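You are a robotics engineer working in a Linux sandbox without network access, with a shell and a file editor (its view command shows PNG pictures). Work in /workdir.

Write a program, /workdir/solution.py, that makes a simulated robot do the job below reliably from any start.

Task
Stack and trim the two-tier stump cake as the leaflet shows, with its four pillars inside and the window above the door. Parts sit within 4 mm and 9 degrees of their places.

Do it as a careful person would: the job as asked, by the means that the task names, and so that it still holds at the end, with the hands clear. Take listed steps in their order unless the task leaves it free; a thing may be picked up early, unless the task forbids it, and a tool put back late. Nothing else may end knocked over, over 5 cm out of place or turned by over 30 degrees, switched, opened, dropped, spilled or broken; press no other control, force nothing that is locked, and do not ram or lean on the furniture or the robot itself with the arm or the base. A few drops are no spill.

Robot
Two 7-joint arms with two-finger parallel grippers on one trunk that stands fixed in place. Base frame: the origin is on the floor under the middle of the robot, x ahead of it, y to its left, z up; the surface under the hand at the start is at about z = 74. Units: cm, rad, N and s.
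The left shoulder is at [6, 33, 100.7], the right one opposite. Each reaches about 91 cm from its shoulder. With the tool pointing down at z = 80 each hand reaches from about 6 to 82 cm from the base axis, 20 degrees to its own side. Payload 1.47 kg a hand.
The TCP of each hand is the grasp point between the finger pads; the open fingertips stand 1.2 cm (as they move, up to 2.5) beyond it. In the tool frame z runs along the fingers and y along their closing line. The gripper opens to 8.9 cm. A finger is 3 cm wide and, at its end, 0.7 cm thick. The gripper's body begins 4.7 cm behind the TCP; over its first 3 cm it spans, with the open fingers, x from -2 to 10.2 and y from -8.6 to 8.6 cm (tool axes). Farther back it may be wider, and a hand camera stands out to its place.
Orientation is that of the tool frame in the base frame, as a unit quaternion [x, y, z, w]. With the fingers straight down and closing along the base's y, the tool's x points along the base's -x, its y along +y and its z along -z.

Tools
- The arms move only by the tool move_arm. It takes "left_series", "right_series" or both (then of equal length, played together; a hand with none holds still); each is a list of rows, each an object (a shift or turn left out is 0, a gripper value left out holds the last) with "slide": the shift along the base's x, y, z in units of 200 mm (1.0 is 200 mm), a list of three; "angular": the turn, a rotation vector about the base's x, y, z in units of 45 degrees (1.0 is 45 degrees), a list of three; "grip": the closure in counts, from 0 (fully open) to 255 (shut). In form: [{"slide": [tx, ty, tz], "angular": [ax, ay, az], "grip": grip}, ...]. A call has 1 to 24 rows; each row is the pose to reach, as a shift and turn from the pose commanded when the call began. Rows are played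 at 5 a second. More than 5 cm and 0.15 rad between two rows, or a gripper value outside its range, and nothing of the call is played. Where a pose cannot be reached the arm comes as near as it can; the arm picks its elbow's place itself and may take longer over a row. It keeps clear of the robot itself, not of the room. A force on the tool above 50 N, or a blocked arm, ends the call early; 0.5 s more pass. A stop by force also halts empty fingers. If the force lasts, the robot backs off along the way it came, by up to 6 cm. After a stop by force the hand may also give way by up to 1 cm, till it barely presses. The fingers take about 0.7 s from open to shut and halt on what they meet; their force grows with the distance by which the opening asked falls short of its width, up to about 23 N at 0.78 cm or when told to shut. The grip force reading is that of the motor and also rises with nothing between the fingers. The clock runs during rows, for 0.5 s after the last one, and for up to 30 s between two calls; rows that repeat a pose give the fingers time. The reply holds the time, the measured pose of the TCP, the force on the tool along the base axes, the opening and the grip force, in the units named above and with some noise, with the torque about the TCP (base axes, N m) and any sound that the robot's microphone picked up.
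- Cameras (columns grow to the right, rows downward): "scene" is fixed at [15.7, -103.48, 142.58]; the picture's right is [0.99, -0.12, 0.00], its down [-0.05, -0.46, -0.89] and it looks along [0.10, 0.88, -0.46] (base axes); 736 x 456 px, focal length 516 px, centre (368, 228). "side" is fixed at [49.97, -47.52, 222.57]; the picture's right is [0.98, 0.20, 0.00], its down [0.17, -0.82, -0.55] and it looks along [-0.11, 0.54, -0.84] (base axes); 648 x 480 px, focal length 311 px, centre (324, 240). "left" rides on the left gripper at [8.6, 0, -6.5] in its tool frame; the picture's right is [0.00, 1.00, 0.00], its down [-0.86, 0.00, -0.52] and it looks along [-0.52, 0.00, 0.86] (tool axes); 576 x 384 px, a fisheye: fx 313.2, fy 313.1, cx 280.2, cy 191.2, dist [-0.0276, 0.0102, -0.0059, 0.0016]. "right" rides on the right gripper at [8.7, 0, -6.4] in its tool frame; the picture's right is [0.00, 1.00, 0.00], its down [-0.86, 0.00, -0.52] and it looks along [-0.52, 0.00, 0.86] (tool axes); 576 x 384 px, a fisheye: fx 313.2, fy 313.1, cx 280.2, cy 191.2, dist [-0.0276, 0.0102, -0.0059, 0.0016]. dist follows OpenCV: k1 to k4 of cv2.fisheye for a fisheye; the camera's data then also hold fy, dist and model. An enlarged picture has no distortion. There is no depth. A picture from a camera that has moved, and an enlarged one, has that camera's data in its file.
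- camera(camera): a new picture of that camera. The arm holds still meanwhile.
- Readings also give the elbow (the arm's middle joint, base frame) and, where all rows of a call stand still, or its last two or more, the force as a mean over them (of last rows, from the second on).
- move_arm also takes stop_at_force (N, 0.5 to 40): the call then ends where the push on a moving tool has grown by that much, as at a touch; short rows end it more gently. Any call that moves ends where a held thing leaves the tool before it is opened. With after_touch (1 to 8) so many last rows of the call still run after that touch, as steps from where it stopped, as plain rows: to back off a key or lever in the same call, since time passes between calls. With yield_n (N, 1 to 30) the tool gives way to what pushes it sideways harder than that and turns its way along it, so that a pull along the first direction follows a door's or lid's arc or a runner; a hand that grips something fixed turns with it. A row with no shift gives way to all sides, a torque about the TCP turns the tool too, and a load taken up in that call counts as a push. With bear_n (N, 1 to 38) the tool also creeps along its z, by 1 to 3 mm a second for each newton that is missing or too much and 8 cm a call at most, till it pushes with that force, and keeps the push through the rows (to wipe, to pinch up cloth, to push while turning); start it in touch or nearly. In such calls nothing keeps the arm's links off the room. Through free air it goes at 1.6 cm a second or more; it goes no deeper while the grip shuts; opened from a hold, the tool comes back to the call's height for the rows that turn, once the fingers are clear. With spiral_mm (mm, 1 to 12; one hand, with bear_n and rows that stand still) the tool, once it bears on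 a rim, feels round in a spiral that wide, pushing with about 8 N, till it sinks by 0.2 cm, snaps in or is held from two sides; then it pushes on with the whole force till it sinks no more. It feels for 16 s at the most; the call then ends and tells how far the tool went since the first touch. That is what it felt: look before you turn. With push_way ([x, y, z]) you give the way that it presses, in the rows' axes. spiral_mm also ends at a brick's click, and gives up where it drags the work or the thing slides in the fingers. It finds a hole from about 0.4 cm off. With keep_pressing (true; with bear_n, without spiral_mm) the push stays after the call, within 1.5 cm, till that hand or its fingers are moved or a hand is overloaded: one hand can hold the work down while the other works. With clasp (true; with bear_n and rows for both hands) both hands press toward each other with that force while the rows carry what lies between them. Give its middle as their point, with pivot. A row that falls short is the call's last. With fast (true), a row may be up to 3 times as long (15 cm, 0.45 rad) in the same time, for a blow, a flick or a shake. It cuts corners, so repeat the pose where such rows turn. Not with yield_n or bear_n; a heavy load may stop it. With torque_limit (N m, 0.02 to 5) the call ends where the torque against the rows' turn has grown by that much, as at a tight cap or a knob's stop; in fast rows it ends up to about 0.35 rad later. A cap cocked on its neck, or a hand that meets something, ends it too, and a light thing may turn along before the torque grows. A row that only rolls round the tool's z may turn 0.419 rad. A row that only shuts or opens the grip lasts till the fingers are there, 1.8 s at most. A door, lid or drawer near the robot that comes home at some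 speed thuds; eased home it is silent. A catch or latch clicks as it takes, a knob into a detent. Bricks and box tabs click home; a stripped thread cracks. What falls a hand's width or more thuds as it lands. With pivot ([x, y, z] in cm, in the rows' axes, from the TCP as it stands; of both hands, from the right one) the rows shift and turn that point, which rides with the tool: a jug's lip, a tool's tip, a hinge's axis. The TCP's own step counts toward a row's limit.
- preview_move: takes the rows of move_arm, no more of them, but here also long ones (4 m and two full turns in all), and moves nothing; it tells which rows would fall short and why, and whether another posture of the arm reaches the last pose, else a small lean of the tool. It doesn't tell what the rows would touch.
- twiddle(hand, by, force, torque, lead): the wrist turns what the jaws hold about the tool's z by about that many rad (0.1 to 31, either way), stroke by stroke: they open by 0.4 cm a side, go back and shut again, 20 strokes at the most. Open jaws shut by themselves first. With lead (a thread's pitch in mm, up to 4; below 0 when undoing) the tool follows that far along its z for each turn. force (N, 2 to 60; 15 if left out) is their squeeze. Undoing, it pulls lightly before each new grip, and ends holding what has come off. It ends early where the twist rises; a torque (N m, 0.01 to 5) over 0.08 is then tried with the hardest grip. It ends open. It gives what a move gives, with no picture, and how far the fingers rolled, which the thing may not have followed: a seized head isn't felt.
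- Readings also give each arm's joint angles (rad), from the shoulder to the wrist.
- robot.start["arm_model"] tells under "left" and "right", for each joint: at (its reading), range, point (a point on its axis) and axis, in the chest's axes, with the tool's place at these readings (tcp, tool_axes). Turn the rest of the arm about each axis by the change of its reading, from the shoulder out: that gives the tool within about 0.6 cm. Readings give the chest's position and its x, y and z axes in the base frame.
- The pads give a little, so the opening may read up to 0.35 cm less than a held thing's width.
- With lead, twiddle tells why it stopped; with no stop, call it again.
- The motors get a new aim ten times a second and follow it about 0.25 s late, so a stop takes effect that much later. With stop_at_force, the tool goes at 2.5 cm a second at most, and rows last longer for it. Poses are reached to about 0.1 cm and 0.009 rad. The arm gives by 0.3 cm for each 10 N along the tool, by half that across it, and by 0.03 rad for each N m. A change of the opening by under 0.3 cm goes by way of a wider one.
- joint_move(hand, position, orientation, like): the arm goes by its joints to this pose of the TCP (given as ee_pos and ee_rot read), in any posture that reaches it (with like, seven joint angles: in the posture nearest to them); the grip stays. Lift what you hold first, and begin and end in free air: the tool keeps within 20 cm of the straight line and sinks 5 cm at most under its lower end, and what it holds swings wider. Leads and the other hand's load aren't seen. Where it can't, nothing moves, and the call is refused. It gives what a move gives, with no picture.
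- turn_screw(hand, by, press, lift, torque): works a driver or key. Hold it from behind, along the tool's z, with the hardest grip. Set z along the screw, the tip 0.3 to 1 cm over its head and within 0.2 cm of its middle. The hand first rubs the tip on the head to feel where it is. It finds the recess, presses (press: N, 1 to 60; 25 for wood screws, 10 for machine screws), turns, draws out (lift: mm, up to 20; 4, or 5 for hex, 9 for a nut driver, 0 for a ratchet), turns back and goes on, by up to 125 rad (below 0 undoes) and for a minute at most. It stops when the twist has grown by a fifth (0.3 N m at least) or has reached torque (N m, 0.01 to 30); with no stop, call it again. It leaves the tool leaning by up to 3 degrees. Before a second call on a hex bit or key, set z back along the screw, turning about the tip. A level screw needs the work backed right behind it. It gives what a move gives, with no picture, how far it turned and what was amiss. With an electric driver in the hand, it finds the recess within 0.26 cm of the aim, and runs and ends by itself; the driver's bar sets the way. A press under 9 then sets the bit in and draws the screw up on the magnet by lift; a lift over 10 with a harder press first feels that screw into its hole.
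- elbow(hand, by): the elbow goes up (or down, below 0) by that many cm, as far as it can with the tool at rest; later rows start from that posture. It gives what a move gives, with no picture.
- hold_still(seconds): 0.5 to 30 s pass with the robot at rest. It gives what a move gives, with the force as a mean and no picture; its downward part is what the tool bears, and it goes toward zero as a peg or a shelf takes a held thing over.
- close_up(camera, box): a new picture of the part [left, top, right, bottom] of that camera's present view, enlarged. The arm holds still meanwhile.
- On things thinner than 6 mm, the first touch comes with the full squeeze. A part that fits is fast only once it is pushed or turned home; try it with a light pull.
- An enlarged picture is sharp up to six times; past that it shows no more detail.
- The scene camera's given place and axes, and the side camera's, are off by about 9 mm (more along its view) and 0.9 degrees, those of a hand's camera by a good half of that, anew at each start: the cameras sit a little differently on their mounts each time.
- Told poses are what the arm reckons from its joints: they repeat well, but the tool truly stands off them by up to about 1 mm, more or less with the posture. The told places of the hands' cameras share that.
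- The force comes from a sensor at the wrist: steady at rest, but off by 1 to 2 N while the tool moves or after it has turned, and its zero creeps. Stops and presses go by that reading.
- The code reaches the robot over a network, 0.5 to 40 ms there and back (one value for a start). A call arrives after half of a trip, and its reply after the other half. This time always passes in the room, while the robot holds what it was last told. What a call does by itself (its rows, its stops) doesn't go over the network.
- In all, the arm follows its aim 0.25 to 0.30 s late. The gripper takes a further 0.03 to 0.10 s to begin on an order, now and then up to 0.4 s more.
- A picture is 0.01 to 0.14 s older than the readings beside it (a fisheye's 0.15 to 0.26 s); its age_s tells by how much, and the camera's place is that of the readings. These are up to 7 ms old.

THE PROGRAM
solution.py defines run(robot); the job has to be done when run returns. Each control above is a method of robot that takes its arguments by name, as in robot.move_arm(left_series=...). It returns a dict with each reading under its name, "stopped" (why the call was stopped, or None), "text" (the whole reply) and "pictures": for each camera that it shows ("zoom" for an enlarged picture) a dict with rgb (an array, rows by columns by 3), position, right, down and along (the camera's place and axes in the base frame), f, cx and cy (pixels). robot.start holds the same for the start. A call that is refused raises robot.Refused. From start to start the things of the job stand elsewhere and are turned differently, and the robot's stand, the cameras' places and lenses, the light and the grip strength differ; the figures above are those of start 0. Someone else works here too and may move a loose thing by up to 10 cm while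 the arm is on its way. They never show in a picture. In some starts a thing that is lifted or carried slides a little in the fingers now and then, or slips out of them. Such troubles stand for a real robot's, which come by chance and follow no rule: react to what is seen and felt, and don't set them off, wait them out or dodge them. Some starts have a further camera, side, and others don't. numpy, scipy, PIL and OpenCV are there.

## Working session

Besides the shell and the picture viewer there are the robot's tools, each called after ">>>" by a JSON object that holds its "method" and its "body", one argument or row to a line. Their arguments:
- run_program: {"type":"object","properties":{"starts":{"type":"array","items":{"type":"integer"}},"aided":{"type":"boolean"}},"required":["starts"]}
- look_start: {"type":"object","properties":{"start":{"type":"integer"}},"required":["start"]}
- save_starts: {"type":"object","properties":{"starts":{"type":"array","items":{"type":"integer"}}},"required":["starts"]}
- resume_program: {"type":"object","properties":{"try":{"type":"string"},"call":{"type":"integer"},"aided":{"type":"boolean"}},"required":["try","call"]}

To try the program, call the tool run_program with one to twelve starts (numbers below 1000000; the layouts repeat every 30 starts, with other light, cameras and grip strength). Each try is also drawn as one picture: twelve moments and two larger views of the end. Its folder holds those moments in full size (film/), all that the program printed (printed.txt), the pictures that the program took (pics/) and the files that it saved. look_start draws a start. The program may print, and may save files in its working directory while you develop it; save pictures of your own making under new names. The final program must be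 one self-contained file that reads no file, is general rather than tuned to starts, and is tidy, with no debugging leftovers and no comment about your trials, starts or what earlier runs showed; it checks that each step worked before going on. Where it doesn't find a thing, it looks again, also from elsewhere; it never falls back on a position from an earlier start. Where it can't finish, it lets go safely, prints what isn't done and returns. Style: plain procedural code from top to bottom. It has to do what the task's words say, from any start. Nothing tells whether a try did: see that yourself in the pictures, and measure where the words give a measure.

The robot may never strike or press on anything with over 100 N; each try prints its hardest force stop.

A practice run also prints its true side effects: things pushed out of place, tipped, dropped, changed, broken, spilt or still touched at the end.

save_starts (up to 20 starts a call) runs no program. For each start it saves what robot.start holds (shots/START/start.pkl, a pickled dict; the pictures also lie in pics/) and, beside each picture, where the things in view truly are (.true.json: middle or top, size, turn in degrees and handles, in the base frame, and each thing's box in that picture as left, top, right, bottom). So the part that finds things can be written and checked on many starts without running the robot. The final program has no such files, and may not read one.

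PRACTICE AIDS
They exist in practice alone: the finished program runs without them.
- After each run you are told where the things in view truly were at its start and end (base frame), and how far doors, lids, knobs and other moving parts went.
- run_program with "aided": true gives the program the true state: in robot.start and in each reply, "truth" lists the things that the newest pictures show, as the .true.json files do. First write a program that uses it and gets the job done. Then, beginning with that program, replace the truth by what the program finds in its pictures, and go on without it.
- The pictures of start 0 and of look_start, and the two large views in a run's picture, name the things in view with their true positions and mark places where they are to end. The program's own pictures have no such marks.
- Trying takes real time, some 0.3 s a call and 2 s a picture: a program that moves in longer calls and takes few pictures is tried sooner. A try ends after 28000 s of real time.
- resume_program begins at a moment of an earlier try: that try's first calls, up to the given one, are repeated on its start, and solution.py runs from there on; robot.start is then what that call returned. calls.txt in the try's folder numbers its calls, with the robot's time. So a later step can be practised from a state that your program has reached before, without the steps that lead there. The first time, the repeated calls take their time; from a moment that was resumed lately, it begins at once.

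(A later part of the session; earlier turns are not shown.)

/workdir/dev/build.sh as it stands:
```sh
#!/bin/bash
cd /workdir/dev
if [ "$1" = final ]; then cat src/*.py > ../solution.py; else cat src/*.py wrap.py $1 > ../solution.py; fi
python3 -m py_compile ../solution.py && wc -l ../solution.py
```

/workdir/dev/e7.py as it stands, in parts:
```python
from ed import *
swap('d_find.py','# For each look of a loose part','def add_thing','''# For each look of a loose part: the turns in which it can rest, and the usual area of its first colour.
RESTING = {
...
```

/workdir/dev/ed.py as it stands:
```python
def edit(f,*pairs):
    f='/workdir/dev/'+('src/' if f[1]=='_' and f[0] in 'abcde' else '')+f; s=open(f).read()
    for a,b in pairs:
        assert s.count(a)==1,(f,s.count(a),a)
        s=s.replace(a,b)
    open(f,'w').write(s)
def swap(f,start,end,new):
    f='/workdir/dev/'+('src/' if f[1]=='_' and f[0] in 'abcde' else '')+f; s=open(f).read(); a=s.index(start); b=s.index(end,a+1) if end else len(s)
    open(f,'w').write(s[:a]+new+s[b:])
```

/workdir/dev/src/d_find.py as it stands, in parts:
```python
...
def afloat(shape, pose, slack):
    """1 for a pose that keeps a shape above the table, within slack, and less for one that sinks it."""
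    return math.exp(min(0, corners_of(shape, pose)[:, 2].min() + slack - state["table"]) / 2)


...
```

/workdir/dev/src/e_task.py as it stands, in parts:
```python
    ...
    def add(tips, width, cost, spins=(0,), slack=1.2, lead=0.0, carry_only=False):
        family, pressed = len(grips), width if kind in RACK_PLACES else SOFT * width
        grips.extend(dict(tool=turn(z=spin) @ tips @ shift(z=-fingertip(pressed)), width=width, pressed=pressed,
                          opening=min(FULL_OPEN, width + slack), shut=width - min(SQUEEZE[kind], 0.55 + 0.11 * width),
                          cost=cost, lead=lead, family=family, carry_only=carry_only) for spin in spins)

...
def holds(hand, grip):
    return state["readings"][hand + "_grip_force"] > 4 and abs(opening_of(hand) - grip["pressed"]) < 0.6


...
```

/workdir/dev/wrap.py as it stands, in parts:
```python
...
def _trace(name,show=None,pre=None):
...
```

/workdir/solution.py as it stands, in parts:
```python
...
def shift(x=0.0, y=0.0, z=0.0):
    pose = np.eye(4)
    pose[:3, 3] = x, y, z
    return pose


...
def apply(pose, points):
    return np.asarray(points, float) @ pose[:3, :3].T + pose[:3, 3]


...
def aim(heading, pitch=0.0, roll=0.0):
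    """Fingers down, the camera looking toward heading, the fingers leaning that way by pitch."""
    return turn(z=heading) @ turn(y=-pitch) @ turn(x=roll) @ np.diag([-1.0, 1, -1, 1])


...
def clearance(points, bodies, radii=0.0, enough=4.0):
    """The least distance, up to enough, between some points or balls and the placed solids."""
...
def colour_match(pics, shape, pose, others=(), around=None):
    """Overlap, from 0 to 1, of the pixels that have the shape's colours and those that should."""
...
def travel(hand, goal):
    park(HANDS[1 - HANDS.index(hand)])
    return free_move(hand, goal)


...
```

>>> {"method": "run_program", "body": {
  "starts": [130,132,133,134,135,136,137,138,139,160,161,151],
  "aided": true
}}

```text
start 130: the program ran to its end; ended at 806 s after 508 calls; force stops 0; side effects: none; picture: runs/033_start130/film.png
truly, at the start (base frame, cm): large stump tier middle [47.4, 4.5, 79.1], turned -89.0 degrees; cake pillar middle [53.2, 41.9, 79.1], turned -84.0 degrees; cake pillar middle [53.7, 36.7, 79.1], turned -84.0 degrees; cake pillar middle [54.3, 31.5, 79.1], turned -84.0 degrees; cake pillar middle [54.8, 26.3, 79.1], turned -84.0 degrees; small stump tier middle [53.9, -18.8, 80.6], turned -77.0 degrees; beeswax candle middle [48.1, 36.5, 78.2], turned -84.0 degrees; beeswax candle middle [48.5, 32.5, 78.2], turned -84.0 degrees; beeswax candle middle [48.9, 28.6, 78.2], turned -84.0 degrees; marzipan toadstool middle [33.9, 42.1, 75.0], turned -129.0 degrees; marzipan toadstool middle [62.6, 34.9, 75.0], turned -163.0 degrees; marzipan shelf fungus middle [29.0, 0.0, 74.7], turned 27.0 degrees; marzipan shelf fungus middle [29.4, -12.0, 75.1], turned -166.0 degrees; marzipan shelf fungus middle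 [36.3, -29.5, 75.5], turned 44.0 degrees; marzipan fairy door middle [32.4, 22.6, 76.6], turned 85.0 degrees; stump cake leaflet middle [73.4, 5.5, 87.3], turned -88.0 degrees
truly, at the end (base frame, cm): large stump tier middle [47.4, 4.5, 79.1], turned -89.0 degrees; cake pillar middle [51.4, 6.7, 79.8], turned -145.0 degrees; cake pillar middle [51.5, 2.5, 79.8], turned -162.0 degrees; cake pillar middle [47.2, 6.7, 79.8], turned -149.0 degrees; cake pillar middle [47.3, 2.5, 79.8], turned -149.0 degrees; small stump tier middle [49.4, 4.6, 87.0], turned -89.0 degrees; beeswax candle middle [48.0, 4.7, 92.4], turned -133.0 degrees; beeswax candle middle [49.8, 7.1, 92.4], turned -88.0 degrees; beeswax candle middle [49.9, 2.2, 92.4], turned 165.0 degrees; marzipan toadstool middle [41.7, -0.6, 85.1], turned 91.0 degrees; marzipan toadstool middle [41.8, 9.6, 85.1], turned -15.0 degrees; marzipan shelf fungus middle [40.5, 11.1, 80.4], turned -134.0 degrees; marzipan shelf fungus middle [40.8, -2.4, 81.0], turned -44.0 degrees; marzipan shelf fungus middle [44.0, -4.4, 78.2], turned -21.0 degrees; marzipan fairy door middle [38.1, 4.2, 77.8], turned -89.0 degrees; marble door board middle [38.2, 30.0, 74.4], turned -90.0 degrees
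The cake is stacked and trimmed.
calls 508 sim 806 real 1021 robot 953 flags 0 []

start 132: the program ran to its end; ended at 810 s after 513 calls; force stops 0; side effects: none; picture: runs/033_start132/film.png
truly, at the start (base frame, cm): large stump tier middle [42.4, -9.3, 79.1], turned 174.0 degrees; cake pillar middle [61.0, 26.3, 79.1], turned -90.0 degrees; cake pillar middle [61.0, 21.1, 79.1], turned -90.0 degrees; cake pillar middle [61.0, 15.9, 79.1], turned -90.0 degrees; cake pillar middle [61.0, 10.7, 79.1], turned -90.0 degrees; small stump tier middle [57.0, -32.0, 80.6], turned -91.0 degrees; beeswax candle middle [55.4, 21.5, 78.2], turned -90.0 degrees; beeswax candle middle [55.4, 17.5, 78.2], turned -90.0 degrees; beeswax candle middle [55.4, 13.5, 78.2], turned -90.0 degrees; marzipan toadstool middle [63.0, -5.5, 75.0], turned 23.0 degrees; marzipan toadstool middle [62.4, 36.1, 75.0], turned 120.0 degrees; marzipan shelf fungus middle [64.8, -45.9, 74.7], turned -58.0 degrees; marzipan shelf fungus middle [52.9, -44.9, 74.7], turned 150.0 degrees; marzipan shelf fungus middle [36.2, -33.0, 75.4], turned -51.0 degrees; marzipan fairy door middle [40.9, 22.3, 77.0], turned 134.0 degrees; marble door board middle [44.3, 15.6, 74.4], turned -102.0 degrees
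truly, at the end (base frame, cm): large stump tier middle [42.4, -9.3, 79.1], turned 174.0 degrees; cake pillar middle [44.0, -13.6, 79.8], turned -126.0 degrees; cake pillar middle [39.8, -13.2, 79.8], turned -141.0 degrees; cake pillar middle [44.5, -9.5, 79.8], turned -66.0 degrees; cake pillar middle [40.4, -9.0, 79.8], turned -52.0 degrees; small stump tier middle [42.2, -11.3, 87.0], turned 174.0 degrees; beeswax candle middle [42.3, -9.9, 92.4], turned -141.0 degrees; beeswax candle middle [44.6, -12.1, 92.4], turned -5.0 degrees; beeswax candle middle [39.9, -11.4, 92.4], turned -81.0 degrees; marzipan toadstool middle [38.1, -3.1, 85.1], turned -18.0 degrees; marzipan toadstool middle [48.1, -4.5, 85.1], turned 22.0 degrees; marzipan shelf fungus middle [34.1, -4.7, 78.2], turned -119.0 degrees; marzipan shelf fungus middle [36.4, -2.0, 81.0], turned -141.0 degrees; marzipan shelf fungus middle [49.9, -3.4, 80.4], turned 129.0 degrees; marzipan fairy door middle [43.4, -0.1, 77.8], turned 174.0 degrees; marble marzipan board middle [42.2, -38.5, 74.4], turned -90.0 degrees
The cake is stacked and trimmed.
calls 513 sim 810 real 1002 robot 921 flags 0 []

start 133: the program ran to its end; ended at 881 s after 541 calls; force stops 0; side effects: none; picture: runs/033_start133/film.png
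truly, at the start (base frame, cm): large stump tier middle [53.8, -3.7, 79.1], turned -88.0 degrees; cake pillar middle [60.4, 31.2, 79.1], turned -85.0 degrees; cake pillar middle [60.9, 26.0, 79.1], turned -85.0 degrees; cake pillar middle [61.3, 20.8, 79.1], turned -85.0 degrees; cake pillar middle [61.7, 15.6, 79.1], turned -85.0 degrees; small stump tier middle [58.6, -35.7, 80.6], turned -107.0 degrees; beeswax candle middle [55.2, 25.9, 78.2], turned -85.0 degrees; beeswax candle middle [55.6, 22.0, 78.2], turned -85.0 degrees; beeswax candle middle [55.9, 18.0, 78.2], turned -85.0 degrees; marzipan toadstool middle [35.3, 11.1, 75.0], turned 64.0 degrees; marzipan toadstool middle [34.1, -5.2, 75.0], turned 51.0 degrees; marzipan shelf fungus middle [47.7, -23.2, 75.5], turned -58.0 degrees; marzipan shelf fungus middle [36.0, -46.1, 75.3], turned -167.0 degrees; marzipan shelf fungus middle [34.3, -17.8, 74.7], turned -84.0 degrees; marzipan fairy door middle [40.1, 31.5, 76.6], turned -155.0 degrees; marble door board middle [43.2, 20.0, 74.4], turned -90.0 degrees
truly, at the end (base frame, cm): large stump tier middle [53.8, -3.7, 79.1], turned -88.0 degrees; cake pillar middle [57.9, -1.4, 79.8], turned -117.0 degrees; cake pillar middle [58.0, -5.7, 79.8], turned -28.0 degrees; cake pillar middle [53.6, -1.6, 79.8], turned -163.0 degrees; cake pillar middle [53.8, -5.8, 79.8], turned -139.0 degrees; small stump tier middle [55.8, -3.6, 87.0], turned -87.0 degrees; beeswax candle middle [54.5, -3.7, 92.4], turned -14.0 degrees; beeswax candle middle [56.1, -1.2, 92.4], turned 16.0 degrees; beeswax candle middle [56.3, -5.9, 92.4], turned 106.0 degrees; marzipan toadstool middle [48.3, -8.8, 85.1], turned 167.0 degrees; marzipan toadstool middle [48.1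, 1.4, 85.1], turned 91.0 degrees; marzipan shelf fungus middle [50.4, -12.6, 78.2], turned -21.0 degrees; marzipan shelf fungus middle [47.4, -10.7, 81.0], turned -43.0 degrees; marzipan shelf fungus middle [46.9, 2.8, 80.4], turned -133.0 degrees; marzipan fairy door middle [44.5, -4.0, 77.8], turned -88.0 degrees; marble marzipan board middle [42.2, -33.5, 74.4], turned -90.0 degrees
The cake is stacked and trimmed.
calls 541 sim 881 real 1075 robot 1005 flags 1 ['plan_for -> right fam20 c4.9 final False w5.7 pick [35.15, -']

start 134: the program ran to its end; ended at 1014 s after 623 calls; force stops 0; side effects: none; picture: runs/033_start134/film.png
truly, at the start (base frame, cm): large stump tier middle [62.7, 5.0, 79.1], turned -90.0 degrees; cake pillar middle [70.3, 40.8, 79.1], turned -89.0 degrees; cake pillar middle [70.4, 35.6, 79.1], turned -89.0 degrees; cake pillar middle [70.5, 30.4, 79.1], turned -89.0 degrees; cake pillar middle [70.5, 25.2, 79.1], turned -89.0 degrees; small stump tier middle [70.6, -19.5, 80.6], turned -86.0 degrees; beeswax candle middle [64.8, 36.0, 78.2], turned -89.0 degrees; beeswax candle middle [64.8, 32.0, 78.2], turned -89.0 degrees; beeswax candle middle [64.9, 28.0, 78.2], turned -89.0 degrees; marzipan toadstool middle [86.1, 31.9, 75.0], turned 62.0 degrees; marzipan toadstool middle [52.5, 35.9, 75.8], turned 76.0 degrees; marzipan shelf fungus middle [47.3, -13.6, 75.5], turned -108.0 degrees; marzipan shelf fungus middle [44.5, 15.6, 74.7], turned 81.0 degrees; marzipan shelf fungus middle [43.7, -25.4, 74.7], turned -31.0 degrees; marzipan fairy door middle [57.0, 22.9, 77.0], turned 87.0 degrees; marble marzipan board middle [52.1, -22.8, 74.4], turned -73.0 degrees
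truly, at the end (base frame, cm): large stump tier middle [62.7, 5.0, 79.1], turned -90.0 degrees; cake pillar middle [66.8, 7.1, 79.8], turned -102.0 degrees; cake pillar middle [66.9, 2.9, 79.8], turned -29.0 degrees; cake pillar middle [62.6, 7.1, 79.8], turned -92.0 degrees; cake pillar middle [62.6, 2.9, 79.8], turned -113.0 degrees; small stump tier middle [64.7, 4.9, 87.0], turned -90.0 degrees; beeswax candle middle [63.4, 5.0, 92.4], turned -44.0 degrees; beeswax candle middle [65.1, 7.3, 92.4], turned -89.0 degrees; beeswax candle middle [65.1, 2.5, 92.4], turned -180.0 degrees; marzipan toadstool middle [57.2, 10.2, 85.1], turned 62.0 degrees; marzipan toadstool middle [57.0, 0.0, 85.1], turned 108.0 degrees; marzipan shelf fungus middle [56.0, -1.8, 81.0], turned -45.0 degrees; marzipan shelf fungus middle [59.1, -3.8, 78.2], turned -23.0 degrees; marzipan shelf fungus middle [56.0, 11.7, 80.4], turned -135.0 degrees; marzipan fairy door middle [53.4, 5.0, 77.8], turned -90.0 degrees
The cake is stacked and trimmed.
calls 623 sim 1014 real 1249 robot 1155 flags 3 ['plan_for -> left fam37 c4.9 final False w2.2 pick [57.25, 21', 'plan_for -> left fam19 c0.7 final False w5.7 pick [45.72, 15', 'plan_for -> left fam600 c5.9 final False w4.4 pick [86.97, 3']

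start 135: the program ran to its end; ended at 803 s after 509 calls; force stops 0; side effects: none; picture: runs/033_start135/film.png
truly, at the start (base frame, cm): large stump tier middle [46.4, 5.5, 79.1], turned -85.0 degrees; cake pillar middle [55.1, 45.1, 79.1], turned -98.0 degrees; cake pillar middle [54.5, 39.9, 79.1], turned -98.0 degrees; cake pillar middle [53.8, 34.8, 79.1], turned -98.0 degrees; cake pillar middle [53.1, 29.6, 79.1], turned -98.0 degrees; small stump tier middle [56.0, -18.9, 80.6], turned -83.0 degrees; beeswax candle middle [49.0, 41.1, 78.2], turned -98.0 degrees; beeswax candle middle [48.4, 37.1, 78.2], turned -98.0 degrees; beeswax candle middle [47.9, 33.1, 78.2], turned -98.0 degrees; marzipan toadstool middle [27.5, 27.1, 75.0], turned -149.0 degrees; marzipan toadstool middle [67.7, 39.1, 75.0], turned -18.0 degrees; marzipan shelf fungus middle [43.3, -19.5, 75.3], turned -164.0 degrees; marzipan shelf fungus middle [30.1, -17.9, 75.0], turned 111.0 degrees; marzipan shelf fungus middle [37.8, -33.8, 75.5], turned 145.0 degrees; marzipan fairy door middle [36.5, 37.7, 77.4], turned -51.0 degrees; pastry ring middle [56.0, -18.9, 76.0], turned -83.0 degrees
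truly, at the end (base frame, cm): large stump tier middle [46.4, 5.5, 79.1], turned -85.0 degrees; cake pillar middle [50.4, 7.9, 79.8], turned -130.0 degrees; cake pillar middle [50.7, 3.6, 79.8], turned -163.0 degrees; cake pillar middle [46.1, 7.6, 79.8], turned -146.0 degrees; cake pillar middle [46.5, 3.4, 79.8], turned -170.0 degrees; small stump tier middle [48.5, 5.6, 87.0], turned -85.0 degrees; beeswax candle middle [47.0, 5.5, 92.4], turned 154.0 degrees; beeswax candle middle [48.7, 8.0, 92.4], turned -163.0 degrees; beeswax candle middle [49.1, 3.3, 92.4], turned -71.0 degrees; marzipan toadstool middle [41.2, 0.0, 85.1], turned 171.0 degrees; marzipan toadstool middle [40.5, 10.2, 85.1], turned 113.0 degrees; marzipan shelf fungus middle [40.3, -1.8, 81.0], turned -40.0 degrees; marzipan shelf fungus middle [39.1, 11.6, 80.4], turned -130.0 degrees; marzipan shelf fungus middle [43.6, -3.6, 78.2], turned -18.0 degrees; marzipan fairy door middle [37.1, 4.7, 77.8], turned -85.0 degrees; marble door board middle [37.6, 33.7, 74.4], turned -87.0 degrees
The cake is stacked and trimmed.
calls 509 sim 803 real 991 robot 927 flags 0 []

start 136: the program ran to its end; ended at 861 s after 543 calls; force stops 0; side effects: none; picture: runs/033_start136/film.png
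truly, at the start (base frame, cm): large stump tier middle [59.8, 8.7, 79.1], turned -88.0 degrees; cake pillar middle [65.5, 47.4, 79.1], turned -93.0 degrees; cake pillar middle [65.3, 42.2, 79.1], turned -93.0 degrees; cake pillar middle [65.0, 37.0, 79.1], turned -93.0 degrees; cake pillar middle [64.8, 31.8, 79.1], turned -93.0 degrees; small stump tier middle [63.9, -22.5, 80.6], turned -112.0 degrees; beeswax candle middle [59.7, 42.9, 78.2], turned -93.0 degrees; beeswax candle middle [59.5, 38.9, 78.2], turned -93.0 degrees; beeswax candle middle [59.3, 34.9, 78.2], turned -93.0 degrees; marzipan toadstool middle [79.1, 38.2, 75.0], turned 112.0 degrees; marzipan toadstool middle [41.2, 23.7, 75.0], turned 87.0 degrees; marzipan shelf fungus middle [42.4, -36.1, 74.7], turned 29.0 degrees; marzipan shelf fungus middle [43.8, -22.5, 75.5], turned 25.0 degrees; marzipan shelf fungus middle [39.0, 0.7, 74.7], turned 127.0 degrees; marzipan fairy door middle [47.7, 34.1, 77.4], turned -153.0 degrees; marble marzipan board middle [49.1, -23.0, 74.4], turned -92.0 degrees
truly, at the end (base frame, cm): large stump tier middle [59.8, 8.7, 79.1], turned -88.0 degrees; cake pillar middle [63.8, 11.0, 79.8], turned -115.0 degrees; cake pillar middle [64.1, 6.7, 79.8], turned -28.0 degrees; cake pillar middle [59.6, 10.7, 79.8], turned -72.0 degrees; cake pillar middle [59.9, 6.5, 79.8], turned -88.0 degrees; small stump tier middle [61.8, 8.7, 87.0], turned -86.0 degrees; beeswax candle middle [60.4, 8.5, 92.4], turned -176.0 degrees; beeswax candle middle [62.1, 11.1, 92.4], turned -86.0 degrees; beeswax candle middle [62.4, 6.3, 92.4], turned -132.0 degrees; marzipan toadstool middle [54.1, 13.7, 85.1], turned 106.0 degrees; marzipan toadstool middle [54.3, 3.3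, 85.1], turned 151.0 degrees; marzipan shelf fungus middle [56.6, -0.3, 78.2], turned -20.0 degrees; marzipan shelf fungus middle [52.8, 15.1, 80.4], turned -133.0 degrees; marzipan shelf fungus middle [53.4, 1.6, 81.0], turned -43.0 degrees; marzipan fairy door middle [50.5, 8.3, 77.8], turned -87.0 degrees; marble door board middle [48.0, 38.5, 74.4], turned -102.0 degrees
The cake is stacked and trimmed.
calls 543 sim 861 real 1060 robot 983 flags 1 ['plan_for -> left fam480 c4.9 final False w2.5 pick [78.06, 3']

start 137: the program ran to its end; ended at 863 s after 533 calls; force stops 0; side effects: none; picture: runs/033_start137/film.png
truly, at the start (base frame, cm): large stump tier middle [54.0, 4.0, 79.1], turned -88.0 degrees; cake pillar middle [64.5, 40.2, 79.1], turned -90.0 degrees; cake pillar middle [64.4, 35.0, 79.1], turned -90.0 degrees; cake pillar middle [64.4, 29.8, 79.1], turned -90.0 degrees; cake pillar middle [64.3, 24.6, 79.1], turned -90.0 degrees; small stump tier middle [56.9, -37.7, 77.6], turned 151.0 degrees; beeswax candle middle [58.8, 35.5, 78.2], turned -90.0 degrees; beeswax candle middle [58.8, 31.5, 78.2], turned -90.0 degrees; beeswax candle middle [58.8, 27.5, 78.2], turned -90.0 degrees; marzipan toadstool middle [50.6, 47.1, 75.0], turned -81.0 degrees; marzipan toadstool middle [34.5, 20.0, 75.0], turned 15.0 degrees; marzipan shelf fungus middle [35.3, 6.6, 74.7], turned 150.0 degrees; marzipan shelf fungus middle [45.8, -23.5, 75.5], turned -52.0 degrees; marzipan shelf fungus middle [41.1, -35.9, 75.5], turned 135.0 degrees; marzipan fairy door middle [49.6, 32.9, 77.4], turned -131.0 degrees; marble door board middle [46.0, 29.4, 74.4], turned -90.0 degrees
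truly, at the end (base frame, cm): large stump tier middle [54.0, 4.0, 79.1], turned -89.0 degrees; cake pillar middle [58.0, 6.1, 79.8], turned -110.0 degrees; cake pillar middle [58.2, 2.0, 79.8], turned -73.0 degrees; cake pillar middle [53.9, 6.1, 79.8], turned 31.0 degrees; cake pillar middle [54.0, 1.9, 79.8], turned 75.0 degrees; small stump tier middle [56.0, 4.0, 87.0], turned -89.0 degrees; beeswax candle middle [54.6, 4.0, 92.4], turned -30.0 degrees; beeswax candle middle [56.4, 6.5, 92.4], turned -150.0 degrees; beeswax candle middle [56.4, 1.6, 92.4], turned 90.0 degrees; marzipan toadstool middle [48.3, 9.1, 85.1], turned 109.0 degrees; marzipan toadstool middle [48.4, -1.1, 85.1], turned 76.0 degrees; marzipan shelf fungus middle [47.5, -2.9, 81.0], turned -43.0 degrees; marzipan shelf fungus middle [47.1, 10.6, 80.4], turned -133.0 degrees; marzipan shelf fungus middle [50.6, -4.9, 78.2], turned -21.0 degrees; marzipan fairy door middle [44.7, 3.8, 77.8], turned -89.0 degrees; marble door board middle [46.0, 29.4, 74.4], turned -90.0 degrees
The cake is stacked and trimmed.
calls 533 sim 863 real 1079 robot 1010 flags 0 []

start 138: the program ran to its end; ended at 803 s after 502 calls; force stops 0; side effects: none; picture: runs/033_start138/film.png
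truly, at the start (base frame, cm): large stump tier middle [52.3, 5.4, 79.1], turned -90.0 degrees; cake pillar middle [61.6, 40.8, 79.1], turned -88.0 degrees; cake pillar middle [61.8, 35.6, 79.1], turned -88.0 degrees; cake pillar middle [62.0, 30.4, 79.1], turned -88.0 degrees; cake pillar middle [62.1, 25.2, 79.1], turned -88.0 degrees; small stump tier middle [57.3, -23.6, 80.6], turned -95.0 degrees; beeswax candle middle [56.2, 35.8, 78.2], turned -88.0 degrees; beeswax candle middle [56.3, 31.8, 78.2], turned -88.0 degrees; beeswax candle middle [56.4, 27.8, 78.2], turned -88.0 degrees; marzipan toadstool middle [49.6, 29.0, 75.5], turned -95.0 degrees; marzipan toadstool middle [36.0, 37.0, 75.0], turned -109.0 degrees; marzipan shelf fungus middle [37.1, -41.8, 74.7], turned -51.0 degrees; marzipan shelf fungus middle [40.8, -11.9, 75.5], turned -92.0 degrees; marzipan shelf fungus middle [57.4, -38.0, 74.7], turned -19.0 degrees; marzipan fairy door middle [33.7, 13.7, 76.6], turned 167.0 degrees; marble door board middle [44.2, 27.4, 74.4], turned -90.0 degrees
truly, at the end (base frame, cm): large stump tier middle [52.3, 5.4, 79.1], turned -90.0 degrees; cake pillar middle [56.4, 7.5, 79.8], turned -120.0 degrees; cake pillar middle [56.4, 3.4, 79.8], turned -121.0 degrees; cake pillar middle [52.2, 7.6, 79.8], turned -120.0 degrees; cake pillar middle [52.2, 3.3, 79.8], turned -95.0 degrees; small stump tier middle [54.3, 5.4, 87.0], turned -90.0 degrees; beeswax candle middle [52.9, 5.4, 92.4], turned -120.0 degrees; beeswax candle middle [54.7, 7.8, 92.4], turned -135.0 degrees; beeswax candle middle [54.6, 3.0, 92.4], turned -45.0 degrees; marzipan toadstool middle [46.8, 10.6, 85.1], turned 15.0 degrees; marzipan toadstool middle [46.5, 0.4, 85.1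], turned 59.0 degrees; marzipan shelf fungus middle [45.7, 12.2, 80.4], turned -136.0 degrees; marzipan shelf fungus middle [45.5, -1.3, 81.0], turned -45.0 degrees; marzipan shelf fungus middle [48.6, -3.3, 78.2], turned -23.0 degrees; marzipan fairy door middle [42.9, 5.4, 77.8], turned -90.0 degrees
The cake is stacked and trimmed.
calls 502 sim 803 real 994 robot 929 flags 0 []

start 139: the program ran to its end; ended at 946 s after 601 calls; force stops 0; side effects: none; picture: runs/033_start139/film.png
truly, at the start (base frame, cm): large stump tier middle [62.0, 5.7, 79.1], turned -87.0 degrees; cake pillar middle [73.6, 43.4, 79.1], turned -86.0 degrees; cake pillar middle [74.0, 38.2, 79.1], turned -86.0 degrees; cake pillar middle [74.3, 33.0, 79.1], turned -86.0 degrees; cake pillar middle [74.6, 27.8, 79.1], turned -86.0 degrees; small stump tier middle [70.7, -19.4, 80.6], turned -89.0 degrees; beeswax candle middle [68.3, 38.2, 78.2], turned -86.0 degrees; beeswax candle middle [68.6, 34.2, 78.2], turned -86.0 degrees; beeswax candle middle [68.9, 30.2, 78.2], turned -86.0 degrees; marzipan toadstool middle [47.3, 43.1, 75.0], turned -43.0 degrees; marzipan toadstool middle [57.6, 27.6, 75.8], turned -141.0 degrees; marzipan shelf fungus middle [72.0, -31.3, 74.7], turned -127.0 degrees; marzipan shelf fungus middle [45.9, -26.4, 75.1], turned -102.0 degrees; marzipan shelf fungus middle [58.0, -27.3, 75.4], turned 131.0 degrees; marzipan fairy door middle [43.1, 10.1, 76.6], turned 4.0 degrees; marble door board middle [56.9, 29.6, 74.4], turned -55.0 degrees
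truly, at the end (base frame, cm): large stump tier middle [62.0, 5.7, 79.1], turned -87.0 degrees; cake pillar middle [66.0, 8.0, 79.8], turned -129.0 degrees; cake pillar middle [66.2, 3.8, 79.8], turned -113.0 degrees; cake pillar middle [61.8, 7.9, 79.8], turned -28.0 degrees; cake pillar middle [62.0, 3.6, 79.8], turned -27.0 degrees; small stump tier middle [64.0, 5.8, 87.0], turned -88.0 degrees; beeswax candle middle [62.6, 5.7, 92.4], turned 167.0 degrees; beeswax candle middle [64.3, 8.2, 92.4], turned -149.0 degrees; beeswax candle middle [64.6, 3.4, 92.4], turned -147.0 degrees; marzipan toadstool middle [56.5, 0.4, 85.1], turned 154.0 degrees; marzipan toadstool middle [56.2, 10.6, 85.1], turned 123.0 degrees; marzipan shelf fungus middle [55.0, 12.1, 80.4], turned -132.0 degrees; marzipan shelf fungus middle [55.6, -1.3, 81.0], turned -42.0 degrees; marzipan shelf fungus middle [58.8, -3.2, 78.2], turned -20.0 degrees; marzipan fairy door middle [52.7, 5.3, 77.8], turned -87.0 degrees
The cake is stacked and trimmed.
calls 601 sim 946 real 1131 robot 1051 flags 5 ['grasp -> False open 5.97 gf 0.0 at [72.19, -31.4, 74.53] h-1', 'inspect -> FALSE', 'free_move -> FAILED left to [64.49, 3.44, 100.15] h-57.2 t17', 'free_move -> FAILED left to [64.47, 3.45, 100.15] h-57.2 t17']

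start 160: the program ran to its end; ended at 804 s after 510 calls; force stops 0; side effects: none; picture: runs/033_start160/film.png
truly, at the start (base frame, cm): large stump tier middle [47.4, 4.5, 79.1], turned -89.0 degrees; cake pillar middle [53.2, 41.8, 79.1], turned -84.0 degrees; cake pillar middle [53.8, 36.7, 79.1], turned -84.0 degrees; cake pillar middle [54.3, 31.5, 79.1], turned -84.0 degrees; cake pillar middle [54.8, 26.3, 79.1], turned -84.0 degrees; small stump tier middle [53.9, -18.8, 80.6], turned -77.0 degrees; beeswax candle middle [48.1, 36.5, 78.2], turned -84.0 degrees; beeswax candle middle [48.5, 32.5, 78.2], turned -84.0 degrees; beeswax candle middle [48.9, 28.5, 78.2], turned -84.0 degrees; marzipan toadstool middle [33.9, 42.1, 75.0], turned -129.0 degrees; marzipan toadstool middle [62.6, 34.9, 75.0], turned -163.0 degrees; marzipan shelf fungus middle [29.0, -0.1, 74.7], turned 27.0 degrees; marzipan shelf fungus middle [29.4, -12.0, 75.1], turned -166.0 degrees; marzipan shelf fungus middle [36.3, -29.6, 75.5], turned 44.0 degrees; marzipan fairy door middle [32.4, 22.6, 76.6], turned 85.0 degrees; pillar block middle [51.2, 33.8, 75.4], turned -84.0 degrees
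truly, at the end (base frame, cm): large stump tier middle [47.4, 4.5, 79.1], turned -89.0 degrees; cake pillar middle [51.4, 6.7, 79.8], turned -133.0 degrees; cake pillar middle [51.5, 2.5, 79.8], turned -89.0 degrees; cake pillar middle [47.2, 6.6, 79.8], turned -59.0 degrees; cake pillar middle [47.3, 2.4, 79.8], turned -85.0 degrees; small stump tier middle [49.3, 4.5, 87.0], turned -89.0 degrees; beeswax candle middle [48.0, 4.3, 92.4], turned 137.0 degrees; beeswax candle middle [49.6, 6.8, 92.4], turned 92.0 degrees; beeswax candle middle [49.8, 2.0, 92.4], turned -149.0 degrees; marzipan toadstool middle [41.7, -0.6, 85.1], turned 92.0 degrees; marzipan toadstool middle [41.8, 9.7, 85.1], turned -12.0 degrees; marzipan shelf fungus middle [43.9, -4.3, 78.2], turned -21.0 degrees; marzipan shelf fungus middle [40.8, -2.3, 81.0], turned -44.0 degrees; marzipan shelf fungus middle [40.5, 11.1, 80.4], turned -134.0 degrees; marzipan fairy door middle [38.0, 4.2, 77.8], turned -88.0 degrees; marble door board middle [38.2, 30.0, 74.4], turned -90.0 degrees
The cake is stacked and trimmed.
calls 510 sim 804 real 1035 robot 957 flags 1 ['grasp -> False open 5.95 gf 0.1 at [36.17, -29.53, 75.45] h4']

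start 161: the program ran to its end; ended at 900 s after 564 calls; force stops 0; side effects: none; picture: runs/033_start161/film.png
truly, at the start (base frame, cm): large stump tier middle [58.4, 6.2, 79.1], turned -88.0 degrees; cake pillar middle [65.8, 41.5, 79.1], turned -90.0 degrees; cake pillar middle [65.8, 36.3, 79.1], turned -90.0 degrees; cake pillar middle [65.9, 31.1, 79.1], turned -90.0 degrees; cake pillar middle [65.9, 25.9, 79.1], turned -90.0 degrees; small stump tier middle [64.5, -18.2, 80.6], turned -72.0 degrees; beeswax candle middle [60.2, 36.7, 78.2], turned -90.0 degrees; beeswax candle middle [60.3, 32.7, 78.2], turned -90.0 degrees; beeswax candle middle [60.3, 28.7, 78.2], turned -90.0 degrees; marzipan toadstool middle [39.2, 26.9, 75.0], turned -145.0 degrees; marzipan toadstool middle [78.0, 31.1, 75.0], turned 96.0 degrees; marzipan shelf fungus middle [39.0, 15.8, 74.7], turned -40.0 degrees; marzipan shelf fungus middle [41.9, -41.6, 74.7], turned 71.0 degrees; marzipan shelf fungus middle [46.7, -26.8, 75.5], turned -20.0 degrees; marzipan fairy door middle [48.4, 40.8, 76.6], turned 84.0 degrees; marble marzipan board middle [47.9, -23.2, 74.4], turned -85.0 degrees
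truly, at the end (base frame, cm): large stump tier middle [58.4, 6.2, 79.1], turned -88.0 degrees; cake pillar middle [62.4, 8.5, 79.8], turned 103.0 degrees; cake pillar middle [62.6, 4.2, 79.8], turned 166.0 degrees; cake pillar middle [58.2, 8.3, 79.8], turned 82.0 degrees; cake pillar middle [58.4, 4.1, 79.8], turned -109.0 degrees; small stump tier middle [60.4, 6.2, 87.0], turned -87.0 degrees; beeswax candle middle [59.1, 6.2, 92.4], turned 152.0 degrees; beeswax candle middle [60.8, 8.7, 92.4], turned -148.0 degrees; beeswax candle middle [61.0, 3.9, 92.4], turned 79.0 degrees; marzipan toadstool middle [52.7, 11.1, 85.1], turned 107.0 degrees; marzipan toadstool middle [52.9, 1.0, 85.1], turned 59.0 degrees; marzipan shelf fungus middle [51.5, 12.7, 80.4], turned -133.0 degrees; marzipan shelf fungus middle [55.1, -2.8, 78.2], turned -21.0 degrees; marzipan shelf fungus middle [52.0, -0.8, 81.0], turned -43.0 degrees; marzipan fairy door middle [49.1, 5.8, 77.8], turned -89.0 degrees
The cake is stacked and trimmed.
calls 564 sim 900 real 1145 robot 1058 flags 3 ['plan_for -> left fam504 c5.8 final False w4.4 pick [79.03, 3', 'grasp -> False open 4.41 gf 0.0 at [77.1, 30.79, 74.42] h-17', 'plan_for -> left fam480 c6.7 final False w2.5 pick [76.83, 3']

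start 151: the program ran to its end; ended at 865 s after 536 calls; force stops 0; side effects: none; picture: runs/033_start151/film.png
truly, at the start (base frame, cm): large stump tier middle [46.5, -5.0, 79.1], turned -92.0 degrees; cake pillar middle [59.3, 31.3, 79.1], turned -88.0 degrees; cake pillar middle [59.5, 26.1, 79.1], turned -88.0 degrees; cake pillar middle [59.6, 20.9, 79.1], turned -88.0 degrees; cake pillar middle [59.7, 15.7, 79.1], turned -88.0 degrees; small stump tier middle [50.9, -36.1, 80.6], turned -88.0 degrees; beeswax candle middle [53.9, 26.3, 78.2], turned -88.0 degrees; beeswax candle middle [54.0, 22.3, 78.2], turned -88.0 degrees; beeswax candle middle [54.1, 18.3, 78.2], turned -88.0 degrees; marzipan toadstool middle [30.6, 14.4, 75.0], turned -157.0 degrees; marzipan toadstool middle [45.9, 37.7, 75.0], turned 122.0 degrees; marzipan shelf fungus middle [35.5, -32.6, 75.5], turned 176.0 degrees; marzipan shelf fungus middle [27.9, -41.0, 74.7], turned -78.0 degrees; marzipan shelf fungus middle [38.4, -51.8, 74.7], turned -147.0 degrees; marzipan fairy door middle [40.7, 29.1, 76.6], turned -159.0 degrees; marble marzipan board middle [39.1, -32.4, 74.4], turned -91.0 degrees
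truly, at the end (base frame, cm): large stump tier middle [46.5, -5.0, 79.1], turned -92.0 degrees; cake pillar middle [50.6, -3.1, 79.8], turned -150.0 degrees; cake pillar middle [50.4, -7.4, 79.8], turned -114.0 degrees; cake pillar middle [46.5, -2.9, 79.8], turned -93.0 degrees; cake pillar middle [46.3, -7.2, 79.8], turned -67.0 degrees; small stump tier middle [48.5, -5.2, 87.0], turned -92.0 degrees; beeswax candle middle [47.1, -5.2, 92.4], turned -137.0 degrees; beeswax candle middle [49.0, -2.8, 92.4], turned -89.0 degrees; beeswax candle middle [48.8, -7.5, 92.4], turned 162.0 degrees; marzipan toadstool middle [40.5, -9.9, 85.1], turned -167.0 degrees; marzipan toadstool middle [41.1, 0.4, 85.1], turned 105.0 degrees; marzipan shelf fungus middle [39.5, -11.5, 81.0], turned -46.0 degrees; marzipan shelf fungus middle [40.0, 1.9, 80.4], turned -137.0 degrees; marzipan shelf fungus middle [42.4, -13.7, 78.2], turned -24.0 degrees; marzipan fairy door middle [37.2, -4.7, 77.8], turned -92.0 degrees; marble marzipan board middle [39.1, -32.4, 74.4], turned -91.0 degrees
The cake is stacked and trimmed.
calls 536 sim 865 real 1106 robot 1024 flags 1 ['plan_for -> right fam17 c4.9 final False w5.7 pick [26.9, -4']
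```

```bash
cd /workdir/dev; OMP_NUM_THREADS=1 python fin.py 033_ 2>&1 | cut -c1-200; cd ../runs; grep -E "hole_views|calibrate|cost" 033_start130/log.txt | cut -c1-110 | head -8; grep -B7 -A6 "grasp -> False" 033_start16[01]/log.txt | cut -d/ -f2 | cut -c9-200
```

```text
033_start151 1 pillar [ 0.159 -0.227  0.025  0.     0.   ]
033_start160 12 candle [ 0.139 -0.264  0.     0.     0.   ]
0 pillar 12 [ 0.01 -0.12  0.03  0.    0.  ] [0.05 0.05 0.   0.   0.  ] max 0.19
1 pillar 12 [ 0.03 -0.09  0.03  0.    0.  ] [0.08 0.06 0.   0.   0.  ] max 0.28
2 pillar 12 [-0.02 -0.11  0.03  0.    0.  ] [0.05 0.04 0.   0.   0.  ] max 0.19
3 pillar 12 [-0.   -0.09  0.03  0.    0.  ] [0.06 0.04 0.   0.   0.  ] max 0.17
4 tier 12 [ 0.04 -0.1   0.    0.25  0.  ] [0.06 0.04 0.   0.72 0.  ] max 0.21
5 door 12 [ 0.03 -0.02  0.    0.08  0.  ] [0.07 0.04 0.   0.49 0.  ] max 0.17
6 fungus 12 [-0.08 -0.04 -0.09 -0.58  3.  ] [0.09 0.05 0.   0.49 0.  ] max 0.27
7 fungus 12 [-0.04 -0.08 -0.02 -0.33  3.  ] [0.07 0.04 0.   0.37 0.  ] max 0.2
8 fungus 12 [ 0.07 -0.16 -0.08  0.5   3.  ] [0.07 0.03 0.   0.41 0.  ] max 0.25
9 toadstool 12 [ 0.   -0.1  -0.02  0.    0.  ] [0.05 0.06 0.   0.   0.  ] max 0.2
10 toadstool 12 [ 0.   -0.12 -0.02  0.    0.  ] [0.07 0.06 0.   0.   0.  ] max 0.24
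11 candle 12 [ 0.05 -0.08  0.    0.    0.  ] [0.11 0.04 0.   0.   0.  ] max 0.25
12 candle 12 [ 0.02 -0.08  0.    0.    0.  ] [0.09 0.07 0.   0.   0.  ] max 0.3
13 candle 12 [ 0.01 -0.08  0.    0.    0.  ] [0.08 0.07 0.   0.   0.  ] max 0.2
   5     6  fit hole_views [0.26, 0.18, -0.46, 0.2, -0.8, -1.1] sup 0.87
  10    12  fit hole_views [-0.13, -0.1, -0.27, -0.2, -0.5, -0.8] sup 1.00
  13    15  fit hole_views [0.22, 0.11, -0.48, -0.5, 0.0, -1.3] sup 1.00
  16    18  fit hole_views [-0.08, -0.18, -0.2, -0.3, -0.2, -0.9] sup 1.00
  19    21  fit hole_views [0.2, 0.04, -0.4, -0.7, 0.3, -1.2] sup 1.00
  22    27  fit hole_views [0.09, -0.07, -0.16, 0.0, 0.1, -1.1] sup 0.98
  25    30  fit hole_views [-0.23, -0.24, -0.59, -0.1, -0.6, -1.0] sup 1.00
  32    42  fit hole_views [-0.17, 0.09, 0.27, -0.2, 0.1, -0.9] sup 1.00
 245   379   fit sits+ [-0.06, -0.07, 0.04, 0.2, -0.5, 0.6] sup 0.86
 245   379  sits -> home [0.06, -0.06, 0.05, 0.5, 0.2, 0.6] ERR [-0.2, -0.04, 0.23] yaw -88
 245   379 fit_part === fungus
 253   388    recognise -> fungus [36.19, -29.56, 75.45] h44.1 t0.7 0.95 n2
 253   388  plan_for -> right fam0 c3.2 final True w6.0 pick [37.5, -30.9, 77.43] h-46.0 t175.4 put [43.18, -6.06, 80.22] h-110.8 t176.0
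 256   393   fit grasp+ [-0.01, 0.03, 0.0, 0.0, -0.1, 0.2] sup 1.00
 258   397   stop touch 4 [37.62, -30.87, 78.41] F [-0.5, 0.3, 0.9]
 260   400  grasp -> False open 5.95 gf 0.1 at [36.17, -29.53, 75.45] h44.3 t0.6 ERR [-0.04, -0.02, 0.1] yaw 44
 267   408    recognise -> fungus [28.85, 0.02, 74.66] h27.2 t0.4 0.97 n2
 267   408  plan_for -> right fam1 c2.5 final True w6.0 pick [29.64, -1.5, 76.55] h-62.8 t179.6 put [43.24, -5.91, 80.11] h-110.8 t180.0
 272   418   fit grasp+ [0.0, 0.02, 0.0, -0.0, 0.0, 0.1] sup 0.99
 276   425  grasp -> True open 4.49 gf 12.9 at [28.85, 0.04, 74.66] h27.3 t0.3 ERR [-0.09, 0.02, 0.11] yaw 27
 282   433    fit measure_base+ [-0.0, 0.02, 0.0, -0.0, 0.0, 0.1] sup 1.00
 282   433   measure_base -> True ERR [-0.22, -0.08, 0.08] yaw -89

 376   589  plan_for -> left fam504 c5.8 final False w4.4 pick [79.03, 30.94, 77.12] h7.0 t158.5 put [41.76, -4.15, 77.36] h-90.0 t163.0
 379   598   fit grasp+ [-0.12, 0.01, -0.0, 0.0, 0.2, -1.3] sup 0.85
 379   598   fit grasp+ [0.1, -0.04, -0.0, -0.0, -0.0, 0.2] sup 0.34
 379   598   fit grasp+ [0.66, -0.01, -0.0, 0.0, 0.2, -1.2] sup 0.80
 379   598   fit grasp+ [-0.14, -0.78, 0.0, 0.0, 0.2, -1.2] sup 0.85
 379   598   fit grasp+ [-0.1, 0.8, -0.0, 0.0, 0.2, -1.1] sup 0.81
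 382   603   stop touch 3 [78.74, 30.97, 77.6] F [0.0, 0.0, 0.1]
 385   607  grasp -> False open 4.41 gf 0.0 at [77.1, 30.79, 74.42] h-174.2 t68.7 ERR [-0.04, -0.22, -0.24] yaw -174
 393   618    recognise -> toadstool [39.62, 26.05, 74.76] h-55.6 t72.6 0.89 n2
 393   618  plan_for -> left fam0 c3.8 final True w4.4 pick [37.81, 28.69, 77.19] h-55.6 t145.4 put [51.36, 10.73, 87.98] h-163.5 t142.0
 397   626   fit grasp+ [-0.06, 0.03, -0.0, -0.2, -0.1, 0.7] sup 0.95
 401   634  grasp -> True open 3.00 gf 10.4 at [39.59, 26.11, 74.77] h-54.9 t72.8 ERR [-0.12, -0.08, 0.04] yaw -55
 406   642    fit measure_base+ [0.03, -0.03, -0.0, -0.0, 0.0, 0.1] sup 1.00
 406   642   measure_base -> True ERR [-0.22, -0.17, 0.01] yaw -88
```

```bash
cd /workdir; cp -r dev/src dev/old/src_1250; dev/build.sh final; python - <<'E'
import ast,re
s=open('solution.py').read(); t=ast.parse(s)
print('max line',max(map(len,s.split('\n'))),'over 130:',[i+1 for i,l in enumerate(s.split('\n')) if len(l)>130])
names=[n.id for n in ast.walk(t) if isinstance(n,ast.Name) and isinstance(n.ctx,ast.Load)]
top=[n.name for n in t.body if isinstance(n,ast.FunctionDef)]+[x.id for n in t.body if isinstance(n,ast.Assign) for g in n.targets for x in ast.walk(g) if isinstance(x,ast.Name)]
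top+=[(a.asname or a.name) for n in t.body if isinstance(n,(ast.Import,ast.ImportFrom)) for a in n.names]
print('unused top',[x for x in top if x not in names])
import builtins
for f in [n for n in t.body if isinstance(n,ast.FunctionDef)]:
    st={n.id for n in ast.walk(f) if isinstance(n,ast.Name) and isinstance(n.ctx,ast.Store)}|{a.arg for n in ast.walk(f) if isinstance(n,ast.arguments) for a in n.args+[x for x in (n.vararg,n.kwarg) if x]}|{n.name for n in ast.walk(f) if isinstance(n,ast.FunctionDef)}
    ld={n.id for n in ast.walk(f) if isinstance(n,ast.Name) and isinstance(n.ctx,ast.Load)}
    if st-ld-{'_',f.name}: print('unused in',f.name,st-ld-{'_',f.name})
    if ld-st-set(top)-set(dir(builtins)): print('undefined in',f.name,ld-st-set(top)-set(dir(builtins)))
print([l for l in s.split('\n') if re.search(r'open\(|truth|pickle|imwrite|print\(|sleep|trial|debug|TODO',l)])
E
grep -n "#" solution.py | grep -v "# ----" | cut -c1-170
```

```text
1815 ../solution.py
max line 140 over 130: [1015, 1243, 1523, 1627, 1647]
unused top ['run']
undefined in solid {'sharp'}
unused in push_home {'grip'}
['        print("Nothing is done: the large tier could not be found and measured.")', '    print("Not done: " + ", ".join(kind for kind, _, _ in steps) if steps else "The cake is stacked and trimmed.")']
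225:# Ranges of log red/green, log green/blue (both against the table's) and log brightness.
236:# Sheen washes these out along slanted tracks: their second range is of green/blue less so much of red/green.
755:# For each look of a loose part: the turns in which it can rest, and the usual area of its first colour.
1099:        elif (pose := find_cake([snap(hand)], 0.6)) is not None:  # Only the two small holes tell how it is turned.
1194:# For each part: the way it goes in (its own axes), how deep, and the sideways offsets tried if it won't.
1208:# The fingers are told to shut only so much beyond a part's width: cake crushes.
1210:SOFT = 0.96  # Cake and marzipan then give to about this share of their width.
1235:        for heading in (60, 90, 120, 210, 240, 270, 300, 330):  # Across flats of its twelve sides, and off the window.
1578:        elif level and not b and short_by(thing, goal) < depth - 0.18:  # The tab is level with the slot, but catches a side.
1599:        if left < 0.2 and (thing["kind"] not in TABBED or left < 0.03 or abs(left - least) < 0.07):  # A tab may only rub.
```

```bash
cd /workdir; for n in 1015 1243 1523 1627 1647; do sed -n "${n}p" solution.py; done; grep -n "push_home" dev/src/e_task.py dev/wrap.py | cut -c1-160
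```

```text
            fits.append((support * colour_match(pics, shape, pose, others, around) ** 0.5 * afloat(shape, pose, 0.8), pose, guess))
            add(shift(z=2.67) @ aim(0, side * pitch) @ shift(-0.7 * side * (pitch > 100), 0, 0.6), 3.2, 1, around, carry_only=True)
        starts = [(x, 0, z, 0, pitch, 0) for x, z, pitch in ((0, 0.6, 0), (0, 1.2, 0), (0.6, 0, 0), (-0.6, 0, 0), (0, 0, 10), (0, 0, -10))]
    spot = next((spot for spot in spots if not holds(hand, grip) or travel(hand, shift(z=4) @ spot @ inv(thing["held"][1]))), None)
            pushes.append((min(15, *(c.min() for c in costs.values())) + 0.2 * length - 2 * clearance(apply(move, points), bodies), length))
dev/src/e_task.py:396:def push_home(thing, grip, goal, line):
dev/src/e_task.py:427:            if any(push_home(thing, grip, goal, line) for line in feel_in(thing, grip, goal, depth)):
dev/wrap.py:96:_trace('push_home',lambda r,t,g,goal,*a:'%s end %s'%(r,_six(inv(goal)@tool_of(t['held'][0])@t['held'][1])))
```

```bash
cd /workdir/dev; python - <<'E'
from ed import *
edit('d_find.py',('''            fits.append((support * colour_match(pics, shape, pose, others, around) ** 0.5 * afloat(shape, pose, 0.8), pose, guess))
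''','''            score = support * colour_match(pics, shape, pose, others, around) ** 0.5 * afloat(shape, pose, 0.8)
            fits.append((score, pose, guess))
'''))
edit('e_task.py',('''            add(shift(z=2.67) @ aim(0, side * pitch) @ shift(-0.7 * side * (pitch > 100), 0, 0.6), 3.2, 1, around, carry_only=True)
''','''            add(shift(z=2.67) @ aim(0, side * pitch) @ shift(-0.7 * side * (pitch > 100), 0, 0.6), 3.2, 1, around,
                carry_only=True)
'''),
('''        starts = [(x, 0, z, 0, pitch, 0) for x, z, pitch in ((0, 0.6, 0), (0, 1.2, 0), (0.6, 0, 0), (-0.6, 0, 0), (0, 0, 10), (0, 0, -10))]
''','''        starts = [(x, 0, z, 0, pitch, 0)
                  for x, z, pitch in ((0, 0.6, 0), (0, 1.2, 0), (0.6, 0, 0), (-0.6, 0, 0), (0, 0, 10), (0, 0, -10))]
'''),
('''    spot = next((spot for spot in spots if not holds(hand, grip) or travel(hand, shift(z=4) @ spot @ inv(thing["held"][1]))), None)
''','''    spot = next((spot for spot in spots
                 if not holds(hand, grip) or travel(hand, shift(z=4) @ spot @ inv(thing["held"][1]))), None)
'''),
('''            pushes.append((min(15, *(c.min() for c in costs.values())) + 0.2 * length - 2 * clearance(apply(move, points), bodies), length))
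''','''            awkward = min(15, *(cost.min() for cost in costs.values()))
            pushes.append((awkward + 0.2 * length - 2 * clearance(apply(move, points), bodies), length))
'''),
('def push_home(thing, grip, goal, line):','def push_home(thing, goal, line):'),
('push_home(thing, grip, goal, line) for','push_home(thing, goal, line) for'))
edit('wrap.py',("_trace('push_home',lambda r,t,g,goal,*a:","_trace('push_home',lambda r,t,goal,*a:"))
E
./build.sh final; awk 'length>130' ../solution.py | wc -l; md5sum ../solution.py; cp ../solution.py old/final_1300.py
```

```text
1820 ../solution.py
0
fb3bce5ec2279b0a08cde95efcf883ba  ../solution.py
```

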